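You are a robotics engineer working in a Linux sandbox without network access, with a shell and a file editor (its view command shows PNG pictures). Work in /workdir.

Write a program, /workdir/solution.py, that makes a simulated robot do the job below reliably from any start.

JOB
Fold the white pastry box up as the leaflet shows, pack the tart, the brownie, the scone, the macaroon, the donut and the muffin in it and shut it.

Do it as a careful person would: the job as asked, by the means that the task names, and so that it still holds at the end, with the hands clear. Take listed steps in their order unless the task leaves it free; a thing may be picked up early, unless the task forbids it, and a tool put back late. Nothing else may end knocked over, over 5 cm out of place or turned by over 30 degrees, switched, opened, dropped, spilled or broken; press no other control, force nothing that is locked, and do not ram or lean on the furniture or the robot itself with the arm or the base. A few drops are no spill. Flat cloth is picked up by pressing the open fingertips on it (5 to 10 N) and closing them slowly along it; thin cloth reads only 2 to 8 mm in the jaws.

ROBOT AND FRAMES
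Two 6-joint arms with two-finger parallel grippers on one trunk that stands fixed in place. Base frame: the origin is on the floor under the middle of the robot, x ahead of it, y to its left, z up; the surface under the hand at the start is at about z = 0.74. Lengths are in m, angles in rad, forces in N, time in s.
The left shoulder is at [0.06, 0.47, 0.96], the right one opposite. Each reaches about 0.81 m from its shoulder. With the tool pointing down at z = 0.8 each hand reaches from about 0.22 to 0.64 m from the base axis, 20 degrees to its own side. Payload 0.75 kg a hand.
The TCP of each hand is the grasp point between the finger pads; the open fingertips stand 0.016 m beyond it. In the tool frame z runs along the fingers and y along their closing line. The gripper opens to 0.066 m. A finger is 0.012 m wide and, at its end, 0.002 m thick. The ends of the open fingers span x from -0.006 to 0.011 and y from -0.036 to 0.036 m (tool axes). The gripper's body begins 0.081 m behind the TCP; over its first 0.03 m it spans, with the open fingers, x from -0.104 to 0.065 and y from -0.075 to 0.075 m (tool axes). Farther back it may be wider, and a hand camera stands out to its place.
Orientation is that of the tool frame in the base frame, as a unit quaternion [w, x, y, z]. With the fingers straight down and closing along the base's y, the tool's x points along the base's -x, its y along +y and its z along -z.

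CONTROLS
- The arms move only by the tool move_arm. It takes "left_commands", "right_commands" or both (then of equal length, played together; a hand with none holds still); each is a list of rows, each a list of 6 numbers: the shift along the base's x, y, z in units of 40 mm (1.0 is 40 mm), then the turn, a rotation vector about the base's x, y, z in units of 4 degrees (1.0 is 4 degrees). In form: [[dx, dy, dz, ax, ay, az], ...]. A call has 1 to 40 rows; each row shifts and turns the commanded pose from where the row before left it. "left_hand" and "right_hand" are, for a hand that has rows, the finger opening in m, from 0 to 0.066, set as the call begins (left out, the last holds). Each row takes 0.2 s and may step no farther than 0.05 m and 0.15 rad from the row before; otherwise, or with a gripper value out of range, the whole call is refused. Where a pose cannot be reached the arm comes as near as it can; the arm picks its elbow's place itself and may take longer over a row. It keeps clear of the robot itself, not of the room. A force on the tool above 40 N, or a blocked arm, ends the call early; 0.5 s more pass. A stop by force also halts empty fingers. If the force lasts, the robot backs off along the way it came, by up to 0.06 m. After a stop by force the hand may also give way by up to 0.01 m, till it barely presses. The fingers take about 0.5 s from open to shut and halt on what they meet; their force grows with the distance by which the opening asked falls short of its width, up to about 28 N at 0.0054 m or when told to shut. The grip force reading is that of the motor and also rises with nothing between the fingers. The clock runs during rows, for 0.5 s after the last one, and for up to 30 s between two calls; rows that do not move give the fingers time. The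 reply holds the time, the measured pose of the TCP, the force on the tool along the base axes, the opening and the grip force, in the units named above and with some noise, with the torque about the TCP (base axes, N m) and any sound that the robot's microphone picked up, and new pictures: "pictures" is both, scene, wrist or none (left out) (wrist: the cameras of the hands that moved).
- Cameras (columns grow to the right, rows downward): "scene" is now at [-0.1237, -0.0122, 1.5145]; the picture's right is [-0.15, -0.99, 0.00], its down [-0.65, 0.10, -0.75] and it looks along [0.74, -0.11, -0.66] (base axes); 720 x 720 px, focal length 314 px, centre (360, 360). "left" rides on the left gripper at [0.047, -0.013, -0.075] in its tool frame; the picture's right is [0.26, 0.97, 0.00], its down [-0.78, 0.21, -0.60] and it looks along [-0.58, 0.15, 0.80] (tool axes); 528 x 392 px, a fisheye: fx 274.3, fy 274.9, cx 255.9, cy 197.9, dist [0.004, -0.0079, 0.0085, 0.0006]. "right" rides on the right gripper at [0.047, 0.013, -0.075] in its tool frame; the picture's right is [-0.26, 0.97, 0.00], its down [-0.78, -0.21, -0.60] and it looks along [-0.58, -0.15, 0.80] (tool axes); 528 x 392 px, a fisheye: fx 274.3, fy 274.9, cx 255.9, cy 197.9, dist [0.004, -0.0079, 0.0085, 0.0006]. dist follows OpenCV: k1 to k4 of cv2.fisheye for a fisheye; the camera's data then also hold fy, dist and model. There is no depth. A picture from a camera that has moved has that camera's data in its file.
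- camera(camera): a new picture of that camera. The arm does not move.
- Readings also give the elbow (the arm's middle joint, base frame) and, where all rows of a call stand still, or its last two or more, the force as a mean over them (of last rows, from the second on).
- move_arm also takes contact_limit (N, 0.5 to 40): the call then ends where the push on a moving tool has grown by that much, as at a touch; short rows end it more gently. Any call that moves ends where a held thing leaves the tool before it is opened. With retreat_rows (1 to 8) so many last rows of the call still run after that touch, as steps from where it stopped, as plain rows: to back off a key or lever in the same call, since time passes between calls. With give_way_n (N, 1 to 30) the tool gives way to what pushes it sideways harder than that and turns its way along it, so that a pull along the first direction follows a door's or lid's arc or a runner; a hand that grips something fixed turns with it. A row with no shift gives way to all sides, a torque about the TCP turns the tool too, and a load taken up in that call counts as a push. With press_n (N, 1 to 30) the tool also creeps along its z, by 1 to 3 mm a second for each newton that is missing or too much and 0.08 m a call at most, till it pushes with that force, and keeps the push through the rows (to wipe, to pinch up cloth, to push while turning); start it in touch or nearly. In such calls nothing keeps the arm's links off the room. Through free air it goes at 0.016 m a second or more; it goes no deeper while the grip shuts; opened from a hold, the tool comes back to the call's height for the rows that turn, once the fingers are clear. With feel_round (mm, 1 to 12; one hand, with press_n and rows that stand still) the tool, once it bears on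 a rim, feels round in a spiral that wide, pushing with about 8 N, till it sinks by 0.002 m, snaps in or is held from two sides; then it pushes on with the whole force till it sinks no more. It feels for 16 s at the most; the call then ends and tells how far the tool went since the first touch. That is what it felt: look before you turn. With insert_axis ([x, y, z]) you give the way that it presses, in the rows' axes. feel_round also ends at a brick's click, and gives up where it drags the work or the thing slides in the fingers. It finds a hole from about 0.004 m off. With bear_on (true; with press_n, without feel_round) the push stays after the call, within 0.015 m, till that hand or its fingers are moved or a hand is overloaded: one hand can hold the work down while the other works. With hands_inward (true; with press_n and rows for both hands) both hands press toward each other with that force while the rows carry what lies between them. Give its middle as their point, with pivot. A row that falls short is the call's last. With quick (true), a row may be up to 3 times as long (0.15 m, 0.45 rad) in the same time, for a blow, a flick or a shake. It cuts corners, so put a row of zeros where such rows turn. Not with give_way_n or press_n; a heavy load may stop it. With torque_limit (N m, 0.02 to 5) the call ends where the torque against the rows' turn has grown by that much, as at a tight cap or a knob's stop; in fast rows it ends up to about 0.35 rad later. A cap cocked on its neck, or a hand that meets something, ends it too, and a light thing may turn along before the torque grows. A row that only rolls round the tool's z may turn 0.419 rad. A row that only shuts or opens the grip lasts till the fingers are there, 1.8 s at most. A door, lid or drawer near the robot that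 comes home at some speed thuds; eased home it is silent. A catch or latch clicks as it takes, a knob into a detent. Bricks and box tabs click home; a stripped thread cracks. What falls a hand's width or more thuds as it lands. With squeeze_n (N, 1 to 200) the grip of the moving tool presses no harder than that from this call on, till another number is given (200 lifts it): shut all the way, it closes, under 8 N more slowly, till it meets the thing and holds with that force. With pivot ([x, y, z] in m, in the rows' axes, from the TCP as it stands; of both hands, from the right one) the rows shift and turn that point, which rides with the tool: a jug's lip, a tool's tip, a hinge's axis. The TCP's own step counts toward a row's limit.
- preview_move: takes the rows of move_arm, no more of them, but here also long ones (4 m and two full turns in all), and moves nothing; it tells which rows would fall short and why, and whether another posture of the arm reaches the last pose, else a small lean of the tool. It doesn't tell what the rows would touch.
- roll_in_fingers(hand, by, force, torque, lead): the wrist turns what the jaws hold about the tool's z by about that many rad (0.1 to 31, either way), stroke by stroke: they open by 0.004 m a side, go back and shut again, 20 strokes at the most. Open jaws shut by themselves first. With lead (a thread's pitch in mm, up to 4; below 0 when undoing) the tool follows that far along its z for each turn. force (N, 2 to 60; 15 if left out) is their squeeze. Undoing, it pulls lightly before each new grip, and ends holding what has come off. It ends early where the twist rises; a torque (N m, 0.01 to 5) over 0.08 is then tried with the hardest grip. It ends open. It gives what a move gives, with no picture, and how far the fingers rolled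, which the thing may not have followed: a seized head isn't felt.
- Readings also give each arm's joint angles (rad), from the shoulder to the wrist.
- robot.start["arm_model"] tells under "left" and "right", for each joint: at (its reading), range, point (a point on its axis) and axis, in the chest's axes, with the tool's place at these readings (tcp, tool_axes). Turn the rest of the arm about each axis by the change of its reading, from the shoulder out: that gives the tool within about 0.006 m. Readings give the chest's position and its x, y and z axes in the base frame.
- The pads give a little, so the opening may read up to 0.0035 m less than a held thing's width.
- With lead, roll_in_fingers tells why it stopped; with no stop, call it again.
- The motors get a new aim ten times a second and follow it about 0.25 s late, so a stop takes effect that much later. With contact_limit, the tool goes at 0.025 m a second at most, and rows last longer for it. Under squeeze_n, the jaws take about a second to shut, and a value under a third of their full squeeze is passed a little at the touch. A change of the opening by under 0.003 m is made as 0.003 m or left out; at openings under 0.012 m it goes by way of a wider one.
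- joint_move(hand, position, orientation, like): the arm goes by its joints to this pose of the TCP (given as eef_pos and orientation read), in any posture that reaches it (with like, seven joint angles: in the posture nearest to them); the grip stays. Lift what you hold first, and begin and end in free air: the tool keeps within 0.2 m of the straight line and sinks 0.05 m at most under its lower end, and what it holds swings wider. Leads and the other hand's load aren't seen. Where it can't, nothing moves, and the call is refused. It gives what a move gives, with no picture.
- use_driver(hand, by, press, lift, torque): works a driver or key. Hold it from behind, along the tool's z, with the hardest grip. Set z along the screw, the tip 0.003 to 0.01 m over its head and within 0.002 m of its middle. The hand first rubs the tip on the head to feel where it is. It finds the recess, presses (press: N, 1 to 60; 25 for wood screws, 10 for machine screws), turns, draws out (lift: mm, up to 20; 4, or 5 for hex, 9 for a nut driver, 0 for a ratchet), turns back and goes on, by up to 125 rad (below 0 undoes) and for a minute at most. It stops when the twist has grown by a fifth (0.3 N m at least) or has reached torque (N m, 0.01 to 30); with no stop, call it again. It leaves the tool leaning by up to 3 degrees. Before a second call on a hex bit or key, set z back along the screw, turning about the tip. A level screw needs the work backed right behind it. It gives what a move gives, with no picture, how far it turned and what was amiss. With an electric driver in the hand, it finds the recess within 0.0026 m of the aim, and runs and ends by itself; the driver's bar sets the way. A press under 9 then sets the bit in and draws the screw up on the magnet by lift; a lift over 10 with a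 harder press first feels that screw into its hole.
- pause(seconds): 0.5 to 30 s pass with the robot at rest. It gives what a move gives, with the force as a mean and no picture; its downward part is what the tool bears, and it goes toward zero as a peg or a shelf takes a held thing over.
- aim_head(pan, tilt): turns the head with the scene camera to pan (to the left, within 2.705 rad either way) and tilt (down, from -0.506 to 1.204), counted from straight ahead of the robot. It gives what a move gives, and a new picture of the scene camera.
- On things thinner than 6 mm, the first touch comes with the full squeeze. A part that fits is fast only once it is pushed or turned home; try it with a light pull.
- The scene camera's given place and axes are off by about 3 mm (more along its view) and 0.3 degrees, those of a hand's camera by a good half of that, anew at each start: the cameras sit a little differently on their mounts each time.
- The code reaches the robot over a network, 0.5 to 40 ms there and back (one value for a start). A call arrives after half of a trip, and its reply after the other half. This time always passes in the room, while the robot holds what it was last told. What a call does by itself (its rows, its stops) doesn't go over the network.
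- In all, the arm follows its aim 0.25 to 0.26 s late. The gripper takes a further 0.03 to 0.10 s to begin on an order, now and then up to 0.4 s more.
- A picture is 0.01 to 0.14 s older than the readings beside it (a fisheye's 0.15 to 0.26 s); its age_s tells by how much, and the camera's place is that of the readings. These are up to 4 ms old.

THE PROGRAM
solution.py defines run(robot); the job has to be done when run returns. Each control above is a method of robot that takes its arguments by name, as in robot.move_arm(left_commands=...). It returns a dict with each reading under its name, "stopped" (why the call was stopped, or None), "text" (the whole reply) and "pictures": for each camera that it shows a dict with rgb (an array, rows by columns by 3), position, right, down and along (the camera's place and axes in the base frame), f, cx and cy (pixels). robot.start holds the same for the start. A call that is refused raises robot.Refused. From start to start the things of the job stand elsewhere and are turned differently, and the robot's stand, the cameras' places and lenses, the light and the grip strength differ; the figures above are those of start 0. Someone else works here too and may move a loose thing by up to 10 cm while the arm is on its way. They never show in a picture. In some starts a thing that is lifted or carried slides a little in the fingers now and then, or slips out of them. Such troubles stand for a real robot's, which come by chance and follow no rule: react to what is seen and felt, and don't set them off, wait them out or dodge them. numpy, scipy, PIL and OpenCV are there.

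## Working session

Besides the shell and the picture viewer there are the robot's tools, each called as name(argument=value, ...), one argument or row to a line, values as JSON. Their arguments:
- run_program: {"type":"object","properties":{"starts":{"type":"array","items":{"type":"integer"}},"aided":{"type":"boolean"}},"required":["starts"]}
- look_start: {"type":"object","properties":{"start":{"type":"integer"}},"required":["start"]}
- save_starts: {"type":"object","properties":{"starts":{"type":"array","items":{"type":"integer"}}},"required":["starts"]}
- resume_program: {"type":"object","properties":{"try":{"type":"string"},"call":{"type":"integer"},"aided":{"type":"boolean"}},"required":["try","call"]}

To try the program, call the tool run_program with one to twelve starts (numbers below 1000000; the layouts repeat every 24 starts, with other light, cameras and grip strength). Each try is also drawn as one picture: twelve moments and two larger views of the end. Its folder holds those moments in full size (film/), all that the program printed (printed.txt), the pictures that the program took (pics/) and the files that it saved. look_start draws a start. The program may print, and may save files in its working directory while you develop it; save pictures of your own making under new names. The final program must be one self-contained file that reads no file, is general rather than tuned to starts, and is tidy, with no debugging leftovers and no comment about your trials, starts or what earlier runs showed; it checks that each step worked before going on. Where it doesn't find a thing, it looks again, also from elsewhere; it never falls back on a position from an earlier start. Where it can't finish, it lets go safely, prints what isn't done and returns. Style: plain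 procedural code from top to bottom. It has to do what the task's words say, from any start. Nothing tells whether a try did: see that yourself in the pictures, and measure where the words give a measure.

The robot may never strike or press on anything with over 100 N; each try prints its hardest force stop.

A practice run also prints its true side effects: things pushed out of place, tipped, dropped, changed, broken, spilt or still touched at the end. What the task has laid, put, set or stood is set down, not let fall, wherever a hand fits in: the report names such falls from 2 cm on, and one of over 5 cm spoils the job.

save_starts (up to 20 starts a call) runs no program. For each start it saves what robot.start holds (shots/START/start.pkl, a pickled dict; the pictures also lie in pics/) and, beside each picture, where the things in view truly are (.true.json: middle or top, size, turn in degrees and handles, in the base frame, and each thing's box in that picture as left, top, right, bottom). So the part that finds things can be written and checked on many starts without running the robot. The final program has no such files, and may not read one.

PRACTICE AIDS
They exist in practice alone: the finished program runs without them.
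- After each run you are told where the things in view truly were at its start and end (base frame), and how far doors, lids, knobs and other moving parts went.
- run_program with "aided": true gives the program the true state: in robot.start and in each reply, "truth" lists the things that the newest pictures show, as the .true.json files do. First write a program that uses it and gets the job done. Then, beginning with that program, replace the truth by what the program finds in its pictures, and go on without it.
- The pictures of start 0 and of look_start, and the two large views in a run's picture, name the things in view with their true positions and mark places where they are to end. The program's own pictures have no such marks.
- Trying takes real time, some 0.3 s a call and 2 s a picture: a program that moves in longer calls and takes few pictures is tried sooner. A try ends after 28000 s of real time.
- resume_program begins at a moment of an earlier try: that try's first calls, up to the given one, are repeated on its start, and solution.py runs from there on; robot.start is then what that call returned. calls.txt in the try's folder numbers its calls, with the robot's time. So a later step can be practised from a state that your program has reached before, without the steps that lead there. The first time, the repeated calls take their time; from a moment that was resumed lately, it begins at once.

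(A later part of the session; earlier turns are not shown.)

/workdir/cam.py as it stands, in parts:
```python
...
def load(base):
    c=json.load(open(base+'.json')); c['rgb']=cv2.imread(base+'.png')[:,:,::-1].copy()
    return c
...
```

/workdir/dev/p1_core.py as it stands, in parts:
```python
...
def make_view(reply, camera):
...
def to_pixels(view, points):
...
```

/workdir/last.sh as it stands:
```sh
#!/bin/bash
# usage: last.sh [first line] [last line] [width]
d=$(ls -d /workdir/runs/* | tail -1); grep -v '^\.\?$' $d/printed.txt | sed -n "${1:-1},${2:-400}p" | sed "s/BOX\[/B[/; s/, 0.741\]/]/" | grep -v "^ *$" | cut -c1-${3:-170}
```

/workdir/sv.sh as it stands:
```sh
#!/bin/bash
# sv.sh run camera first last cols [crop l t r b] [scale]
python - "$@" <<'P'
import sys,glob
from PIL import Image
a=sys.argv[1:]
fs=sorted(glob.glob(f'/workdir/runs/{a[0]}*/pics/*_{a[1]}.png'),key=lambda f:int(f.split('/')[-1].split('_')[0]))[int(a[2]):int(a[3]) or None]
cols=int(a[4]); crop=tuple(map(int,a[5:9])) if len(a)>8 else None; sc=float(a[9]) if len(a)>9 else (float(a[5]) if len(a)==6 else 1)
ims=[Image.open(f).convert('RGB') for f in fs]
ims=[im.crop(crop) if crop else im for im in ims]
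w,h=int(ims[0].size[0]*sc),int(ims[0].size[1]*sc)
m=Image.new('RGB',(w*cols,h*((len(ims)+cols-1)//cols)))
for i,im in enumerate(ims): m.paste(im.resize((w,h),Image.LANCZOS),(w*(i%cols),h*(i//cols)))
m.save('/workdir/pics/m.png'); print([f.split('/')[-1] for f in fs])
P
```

```bash
cd /workdir && ./last.sh | grep -v "^   -\?0\.0" | cut -c1-200; ./sv.sh 073 scene -12 0 6 230 240 430 430 1.5
```

```text
311 cheat B[0.394, 0.146, 0.744] 0 t1 | -front ear=90 | inner=93 | wall top=88 | front=90 | -side=90 | +front ear=90 | +side=91 | -back ear=78
pinch back ear- (-1, 0) 0.0
   look 48 0.35 step [0. 0. 0.] vs truth [-0.1  5.9  5.9]
   (0.0065, 31.1)
   96.1 89.7
pinch back ear+ (1, 0) 0.0
   look 122 0.64 step [-1.6  0.6 12.6] vs truth [0.2 6.2 7.7]
   (0.0059, 27.3)
   94.6 -99
flatten wing- (0.0, -1, 0) 0.13823415243480788
   look 42 0.63 step [  1.2   0.5 -12. ] vs truth [-1.1  7.8 11.8]
pin(D50.4 z1.4/4.9 w65.6 f0)
held(D50.4 z1.3/7.5 w22.4 f0 A=161.2)
(D44.7 z70.1/70.2 w65.9 f0 A=92.6)
flatten wing+ (0.0, 1, -20) 0.15619021142330794
   look 40 0.43 step [  3.4  -0.4 -36.7] vs truth [  1.    8.2 -13. ]
pin(D51.5 z0.5/3.9 w65.9 f0)
held(D56.5 z0.9/6.2 w20.0 f0 A=167.4)
(D43.3 z70.5/70.7 w65.6 f0 A=95.6)
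366 cheat B[0.394, 0.146] 0 t0 | -front ear=90 | inner=93 | wall top=88 | front=90 | +wing=96 | -side=90 | +back ear=94
raise (-90,) 0.6841426199021096
B[0.394, 0.146, 0.748] 0 t2 | -front ear=90 | flap=71 | inner=92 | wall top=89 | front=90 | lid=13 | -side=90 | -wing=92
(40, 0) B[0.395, 0.146, 0.748] 0 t2 | -front ear=90 | flap=71 | inner=92 | wall top=89 | front=90 | lid=14 | -side=90 | -wing=92
(60, 0) B[0.395, 0.146, 0.748] 0 t2 | -front ear=90 | lid=13 | flap=71 | inner=92 | wall top=89 | front=90 | -side=90 | -wing=92
(80, 0) B[0.395, 0.147, 0.748] 0 t2 | -front ear=90 | lid=12 | inner=92 | wall top=89 | front=90 | flap=71 | -side=90 | -wing=92
(90, 10) B[0.395, 0.147, 0.747] 0 t1 | -front ear=90 | lid=10 | inner=92 | wall top=89 | front=90 | flap=71 | -side=90 | -wing=92
(90, 30) B[0.395, 0.147, 0.747] 0 t1 | -front ear=90 | lid=30 | inner=92 | wall top=89 | front=90 | flap=71 | -side=90 | -wing=92
B[0.395, 0.147, 0.747] 0 t1 | -front ear=90 | lid=30 | inner=92 | wall top=89 | front=90 | flap=71 | -side=90 | -wing=92
380  +wing=96 | -wing=92 | B[0.394, 0.147, 0.744] 0 t1 | flap=71 | lid=19
385 73 +wing=96 | -wing=92 | B[0.396, 0.146] 0 t0 | back=91 | flap=71 | lid=73
front (-0.012, 1, -10, -25) 0.4098644437191469
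  !! 388 ['stopped in row 10 (right hand): the arm was blocked (hand on something outside); the commanded pose is now the measured one']
   look 18 0.29 step [0. 0. 0.] vs truth [ -3.7   6.2 148. ]
390 on lid +wing=96 | -wing=92 | B[0.398, 0.151] -8 t0 | flap=72 | lid=76
394 backed +wing=96 | -wing=92 | B[0.394, 0.144] -5 t0 | flap=72 | lid=77
396 [-12.1 -90.2  69.8] +wing=96 | -wing=92 | B[0.392, 0.143] -4 t0 | flap=110 | lid=78
398 [-11.5 -89.8  49.1] +wing=95 | -wing=92 | B[0.392, 0.143] -3 t0 | flap=112 | lid=87
400 [ -11.9 -117.    56. ] +wing=95 | -wing=92 | B[0.39, 0.13] -3 t0 | flap=91 | lid=86
402 [  -5.7 -107.7   55.4] +wing=95 | -wing=92 | flap=92 | lid=86
404 pressed +wing=95 | -wing=92 | flap=92 | lid=86
406 off +wing=95 | -wing=92 | flap=91 | lid=87
408 clear +wing=95 | -wing=92 | B[0.394, 0.137] -2 t0 | back=87 | flap=91 | lid=87
410 later +wing=95 | -wing=92 | B[0.394, 0.137] -2 t0 | back=87 | flap=91 | lid=87
['442_scene.png', '447_scene.png', '452_scene.png', '456_scene.png', '458_scene.png', '460_scene.png', '462_scene.png', '464_scene.png', '466_scene.png', '468_scene.png', '470_scene.png', '472_scene.png']
```

View /workdir/pics/m.png

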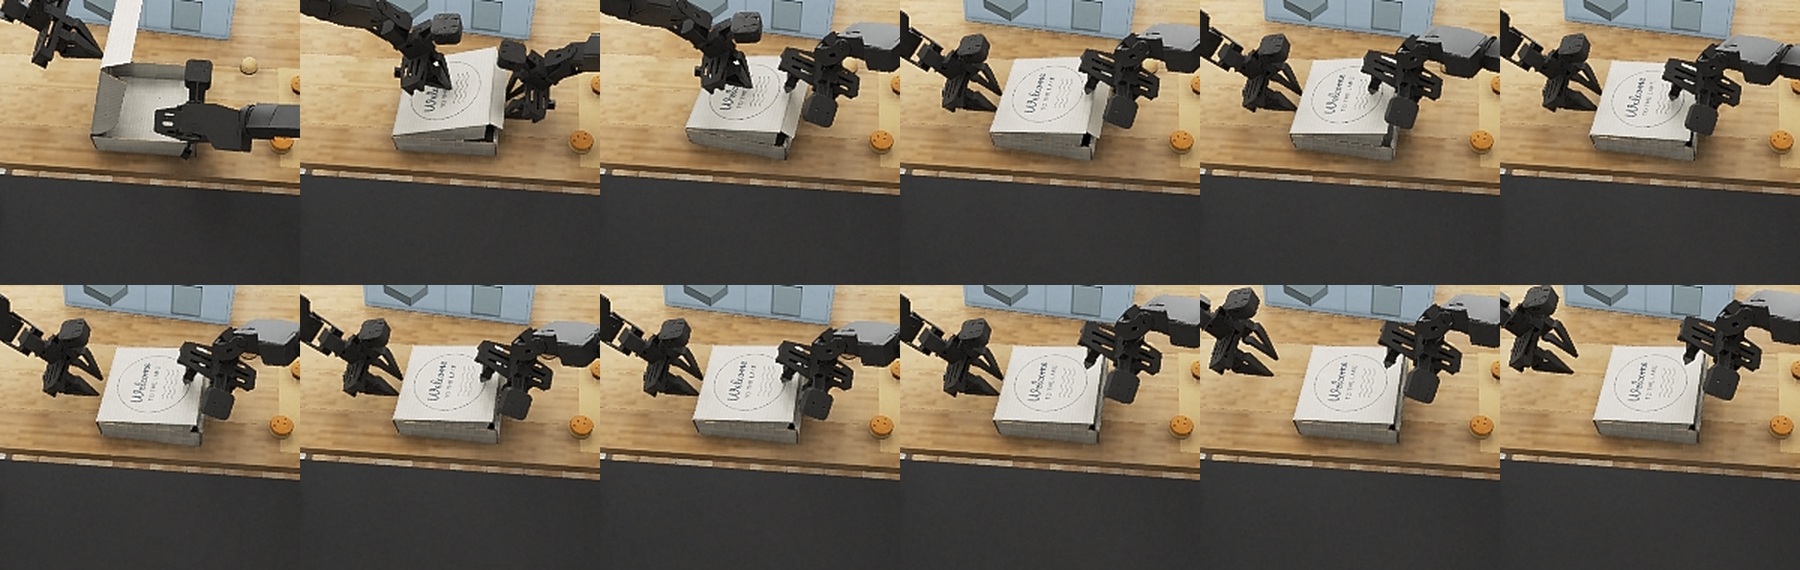

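```bash
cd /workdir
cat top.py | head -40
```

```text
import pickle,numpy as np,cv2,json,sys
exec(open('dev/p1_core.py').read()); exec(open('dev/p2_model.py').read())
TP=pickle.load(open('true_pose.pkl','rb'))
def top(s,cell=0.0036):
    r=pickle.load(open(f'shots/{s}/start.pkl','rb')); v=make_view(r,'scene')
    xs=np.arange(0.95,0.0,-cell); ys=np.arange(0.85,-0.75,-cell)
    P=np.dstack([*np.meshgrid(xs,ys,indexing='ij'),np.full((len(xs),len(ys)),TABLE)])
    px=to_pixels(v,P).astype(np.float32)
    im=cv2.remap(r['pictures']['scene']['rgb'],px[...,0],px[...,1],cv2.INTER_LINEAR)
    f=lambda x,y:(int((0.85-y)/cell),int((0.95-x)/cell))
    for x in (0.2,0.4,0.6,0.8):
        for y in np.arange(-0.6,0.81,0.2): cv2.circle(im,f(x,y),2 if abs(y)>0.01 else 3,(255,0,0),-1)
    fr=panel_frames(np.array(TP[s]),np.zeros(14))
    for n,(R,t) in fr.items():
        pts=np.array([f(*(R@[a,b,0]+t)[:2]) for a,b in PANELS[n][3]]); cv2.polylines(im,[pts],True,(0,90,255),1)
    for t in json.load(open(f'shots/{s}/pics/000_scene.true.json'))['things']:
        if 'box' not in t['name']: cv2.circle(im,f(*t['centre'][:2]),7,(0,160,0),1)
    cv2.putText(im,str(s),(3,18),0,0.7,(255,255,0),2)
    return im
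if __name__=='__main__':
    for k,rng in enumerate((range(12),range(12,24))):
        ims=[top(s) for s in rng]
        cv2.imwrite(f'pics/top{k}.png',np.vstack([np.hstack(ims[i:i+4]) for i in (0,4,8)])[...,::-1])
```

View /workdir/pics/top0.png

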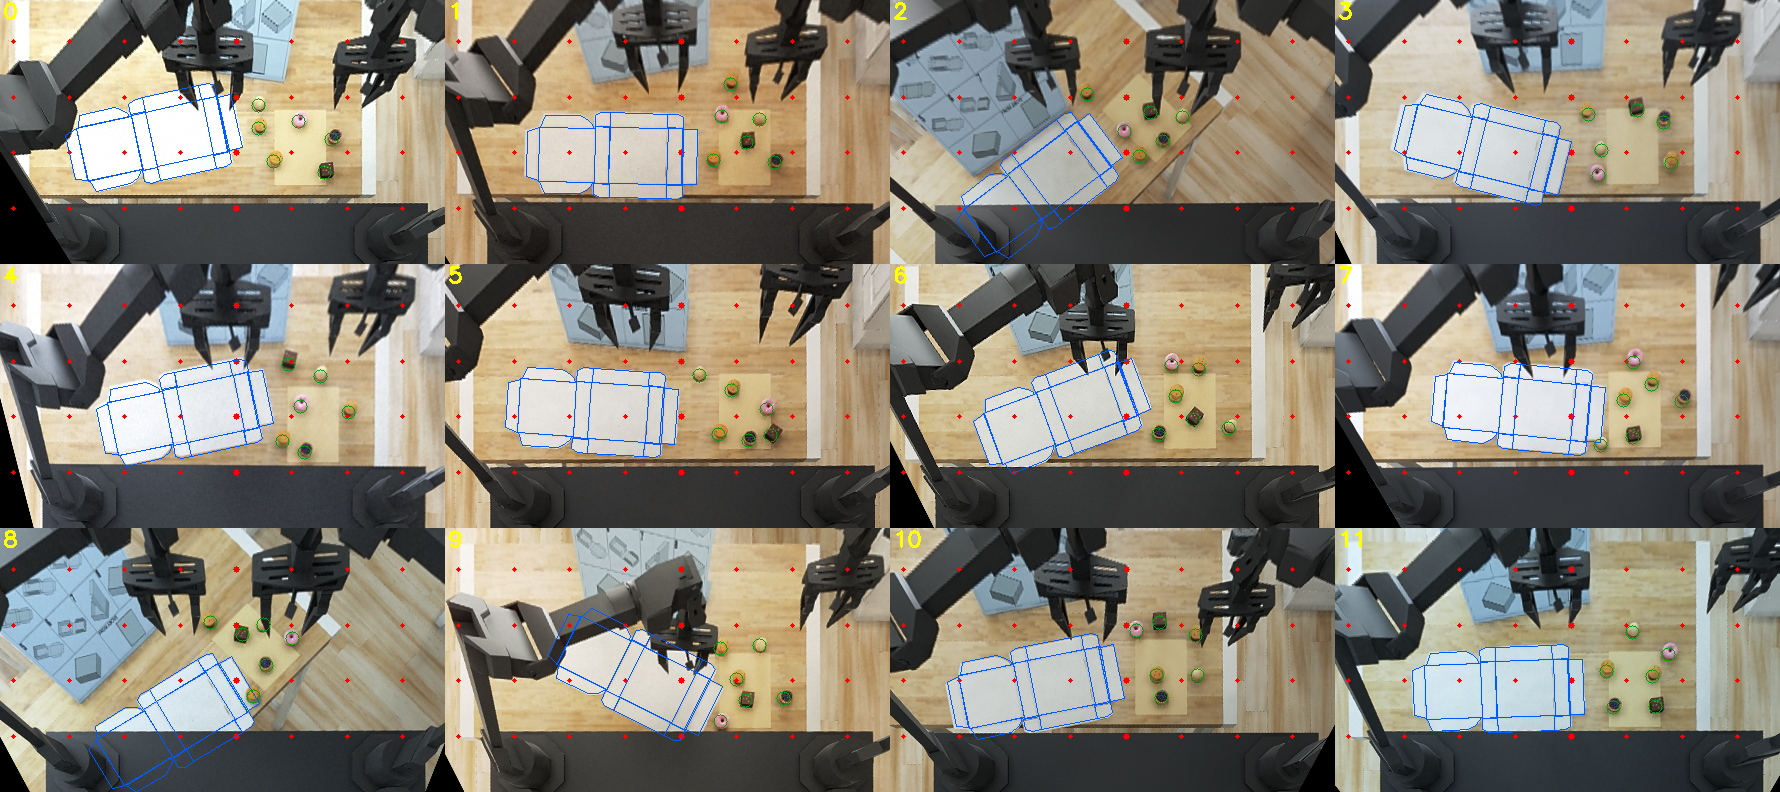

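View /workdir/pics/top1.png

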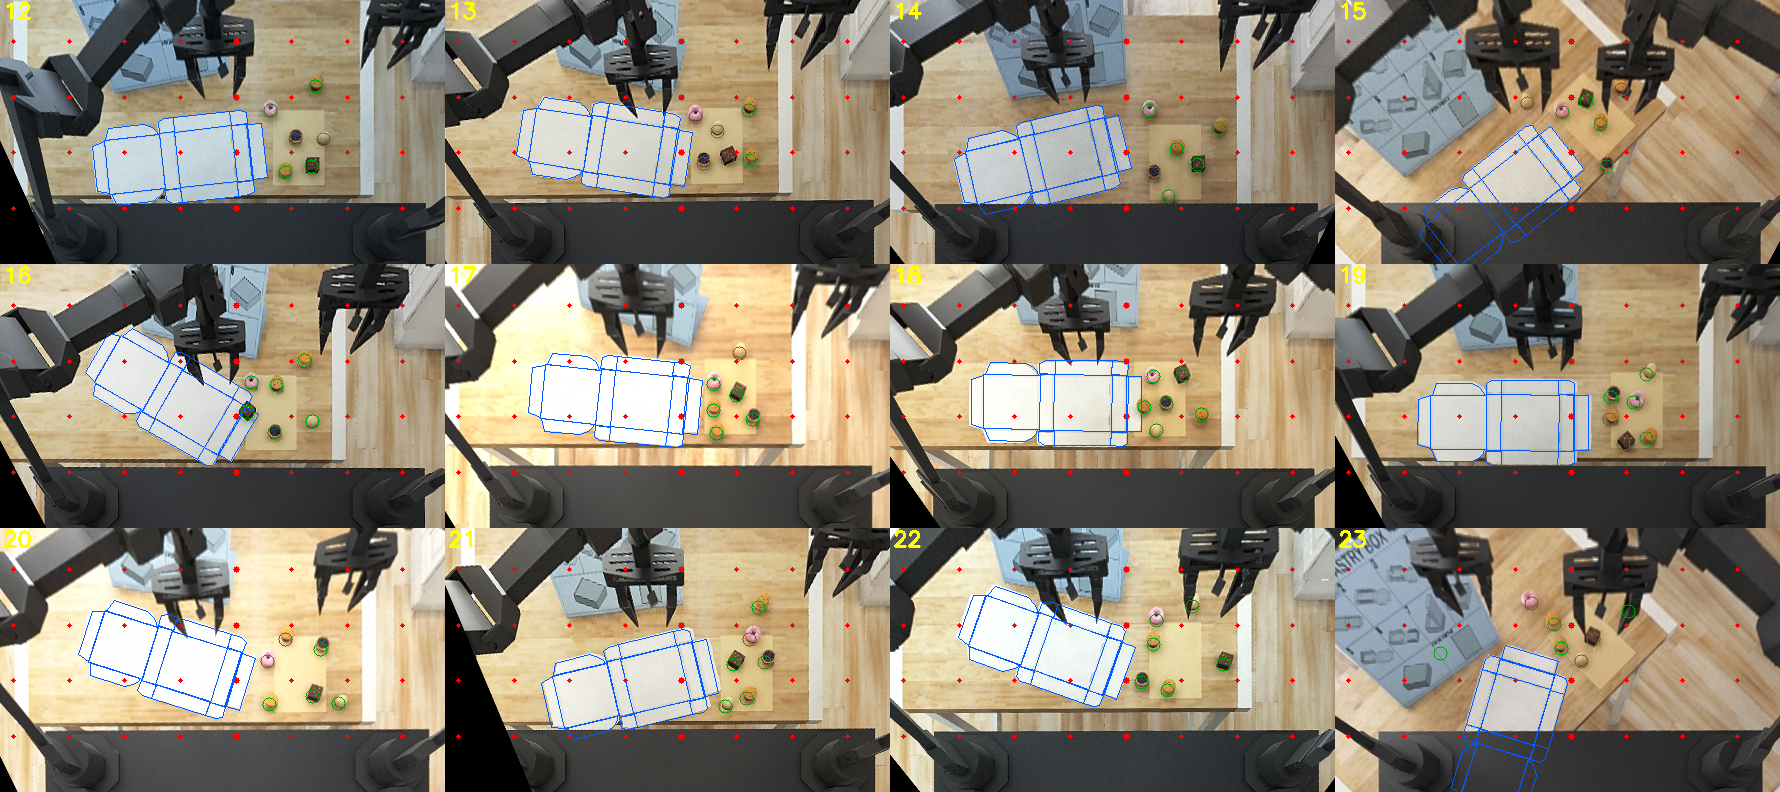

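```bash
cd /workdir && python - <<'E'
import json,glob
names=set()
for s in range(24):
    for f in glob.glob(f'shots/{s}/pics/*.true.json'):
        for t in json.load(open(f))['things']:
            names.add(t['name'])
            if 'leaflet' in t['name']: print(s,f[-20:-10],t['centre'],t['size'],t['yaw'],t['tilt'],t['foot_top_z'])
print(names)
E
grep -c "held thing left" runs/05[2-8]*/printed.txt; grep -h "held thing left" -B1 runs/05[23]*/printed.txt | cut -c1-150
```

```text
23 /000_scene [0.498, 0.472, 0.873] [0.42, 0.193, 0.265] -54.0 0 [0.74, 1.005]
23 /000_right [0.498, 0.472, 0.873] [0.42, 0.193, 0.265] -54.0 0 [0.74, 1.005]
23 s/000_left [0.498, 0.472, 0.873] [0.42, 0.193, 0.265] -54.0 0 [0.74, 1.005]
{'tart', 'white pastry box inside', 'white pastry box left front ear', 'white pastry box left side', 'scone', 'brownie', 'muffin', 'white pastry box inner wall', 'white pastry box right front ear', 'white pastry box back wall', 'white pastry box', 'white pastry box left back ear', 'leaflet', 'white pastry box right side', 'white pastry box front wall', 'white pastry box wall top', 'donut', 'macaroon'}
runs/052_start5/printed.txt:1
runs/053_start5/printed.txt:0
runs/054_start5/printed.txt:0
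runs/055_start5/printed.txt:0
runs/056_start5/printed.txt:0
runs/057_start5/printed.txt:0
runs/058_start5/printed.txt:0
[ -11.1 -104.5   28.5] [-80.3  33.9] (0.0248, 2.9) BOX[0.418, 0.155, 0.741] -5 t0 | wall top=103 | inner=33 | front=90 | -front ear=90 | +front ear=90
  !! 235 ['stopped in row 2 (right hand): the held thing left the tool; the commanded pose is now the measured one']
```

```bash
cd /workdir && python - <<'E'
import pickle,json,numpy as np,cv2
exec(open('dev/p1_core.py').read())
ims=[]
for s in (0,2,7,12,14,17,20,23):
    r=pickle.load(open(f'shots/{s}/start.pkl','rb')); v=make_view(r,'scene')
    P=np.array([t['centre'] for t in json.load(open(f'shots/{s}/pics/000_scene.true.json'))['things'] if 'box' not in t['name'] and 'leaf' not in t['name']])
    c=to_pixels(v,P.mean(0)).astype(int)
    ims.append(cv2.resize(r['pictures']['scene']['rgb'][c[1]-55:c[1]+55,c[0]-75:c[0]+75],None,fx=3,fy=3,interpolation=cv2.INTER_CUBIC))
cv2.imwrite('pics/m.png',np.vstack([np.hstack(ims[:4]),np.hstack(ims[4:])])[...,::-1])
ims=[pickle.load(open(f'shots/{s}/start.pkl','rb'))['pictures']['right']['rgb'] for s in (0,2,7,12,14,17)]
cv2.imwrite('pics/m1.png',np.vstack([np.hstack(ims[:3]),np.hstack(ims[3:])])[...,::-1])
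E
```

```text
(no output)
```

View /workdir/pics/m.png

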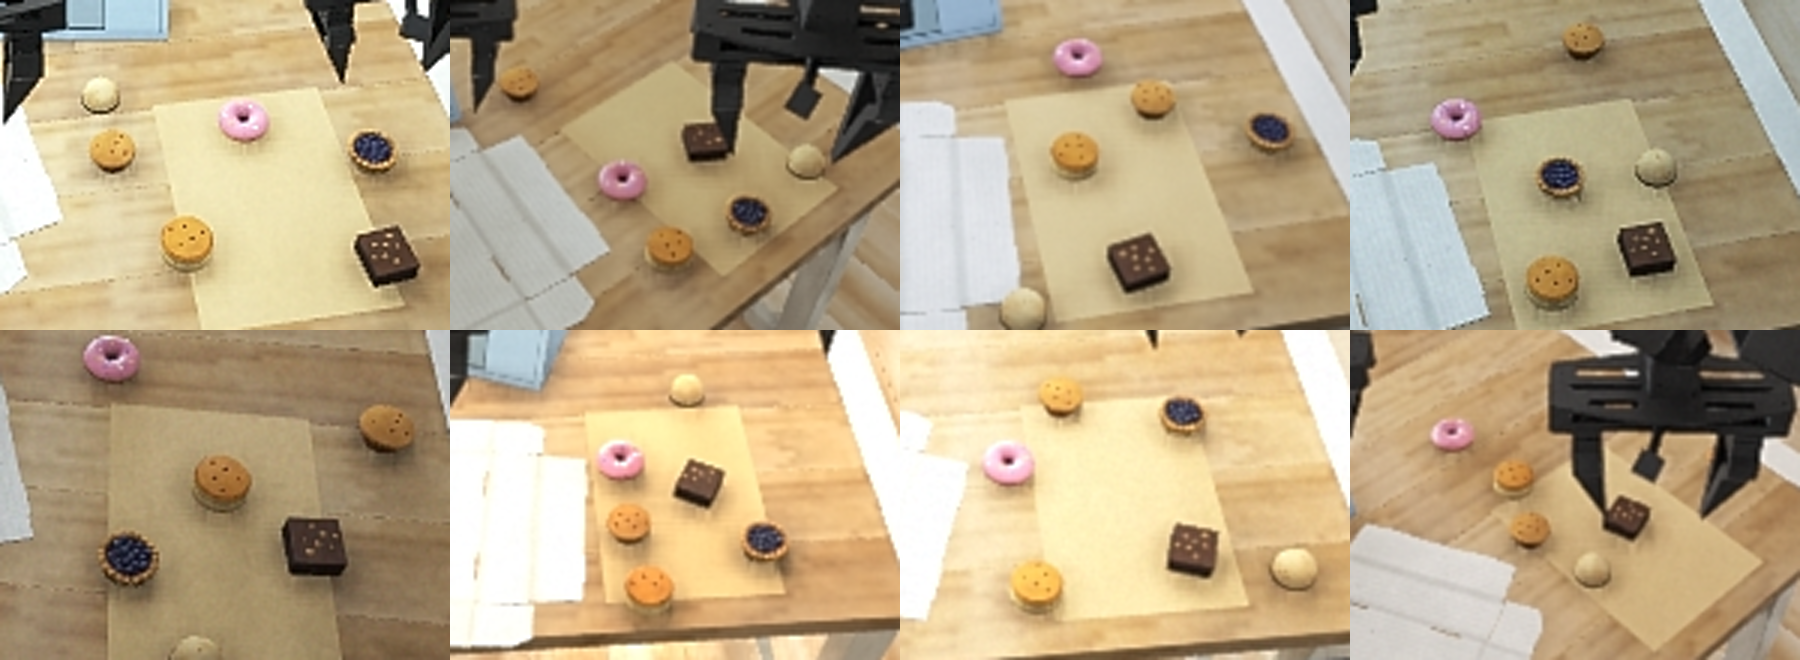

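View /workdir/pics/m1.png

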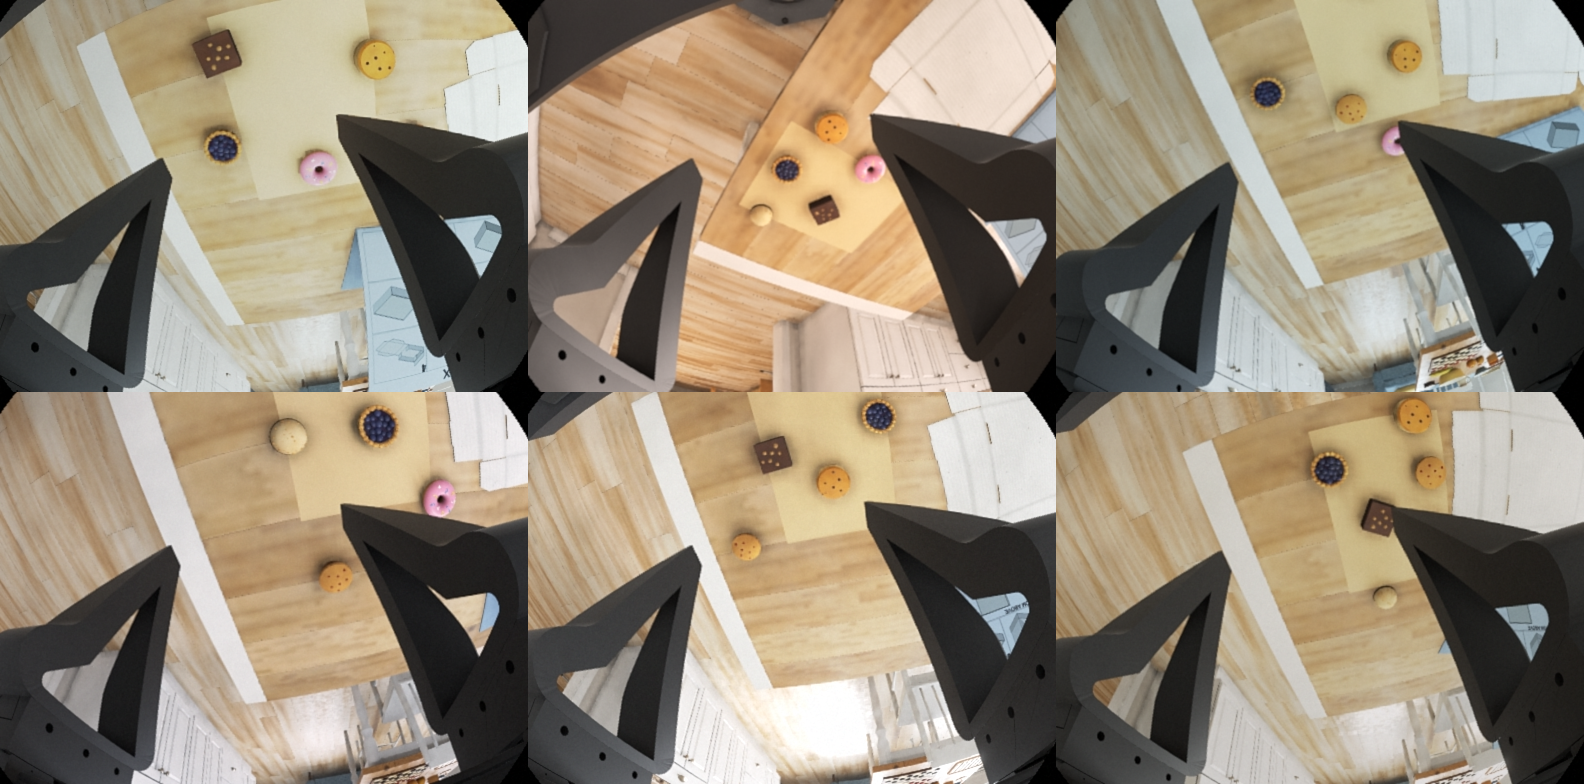

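```bash
cd /workdir && nproc && free -g && wc -l dev/*.py
```

```text
2
               total        used        free      shared  buff/cache   available
Mem:               3           0           3           0           0           3
Swap:              0           0           0
    49 dev/base.py
   138 dev/dbg.py
    15 dev/e1.py
    39 dev/e10.py
    32 dev/e11.py
    62 dev/e12.py
    35 dev/e13.py
    18 dev/e14.py
    18 dev/e15.py
    21 dev/e16.py
     8 dev/e17.py
    14 dev/e18.py
    15 dev/e19.py
    16 dev/e2.py
    15 dev/e20.py
    15 dev/e21.py
    30 dev/e22.py
    20 dev/e23.py
     6 dev/e24.py
    16 dev/e25.py
    13 dev/e26.py
    16 dev/e27.py
    29 dev/e3.py
    19 dev/e4.py
    25 dev/e5.py
    21 dev/e6.py
    39 dev/e7.py
    16 dev/e8.py
    30 dev/e9.py
    27 dev/kin.py
   186 dev/p1_core.py
   374 dev/p2_model.py
   184 dev/p3_move.py
   136 dev/p4_plan.py
   136 dev/p5_hold.py
   344 dev/p6_fold.py
   207 dev/p7_lid.py
     1 dev/state.py
  2385 total
```

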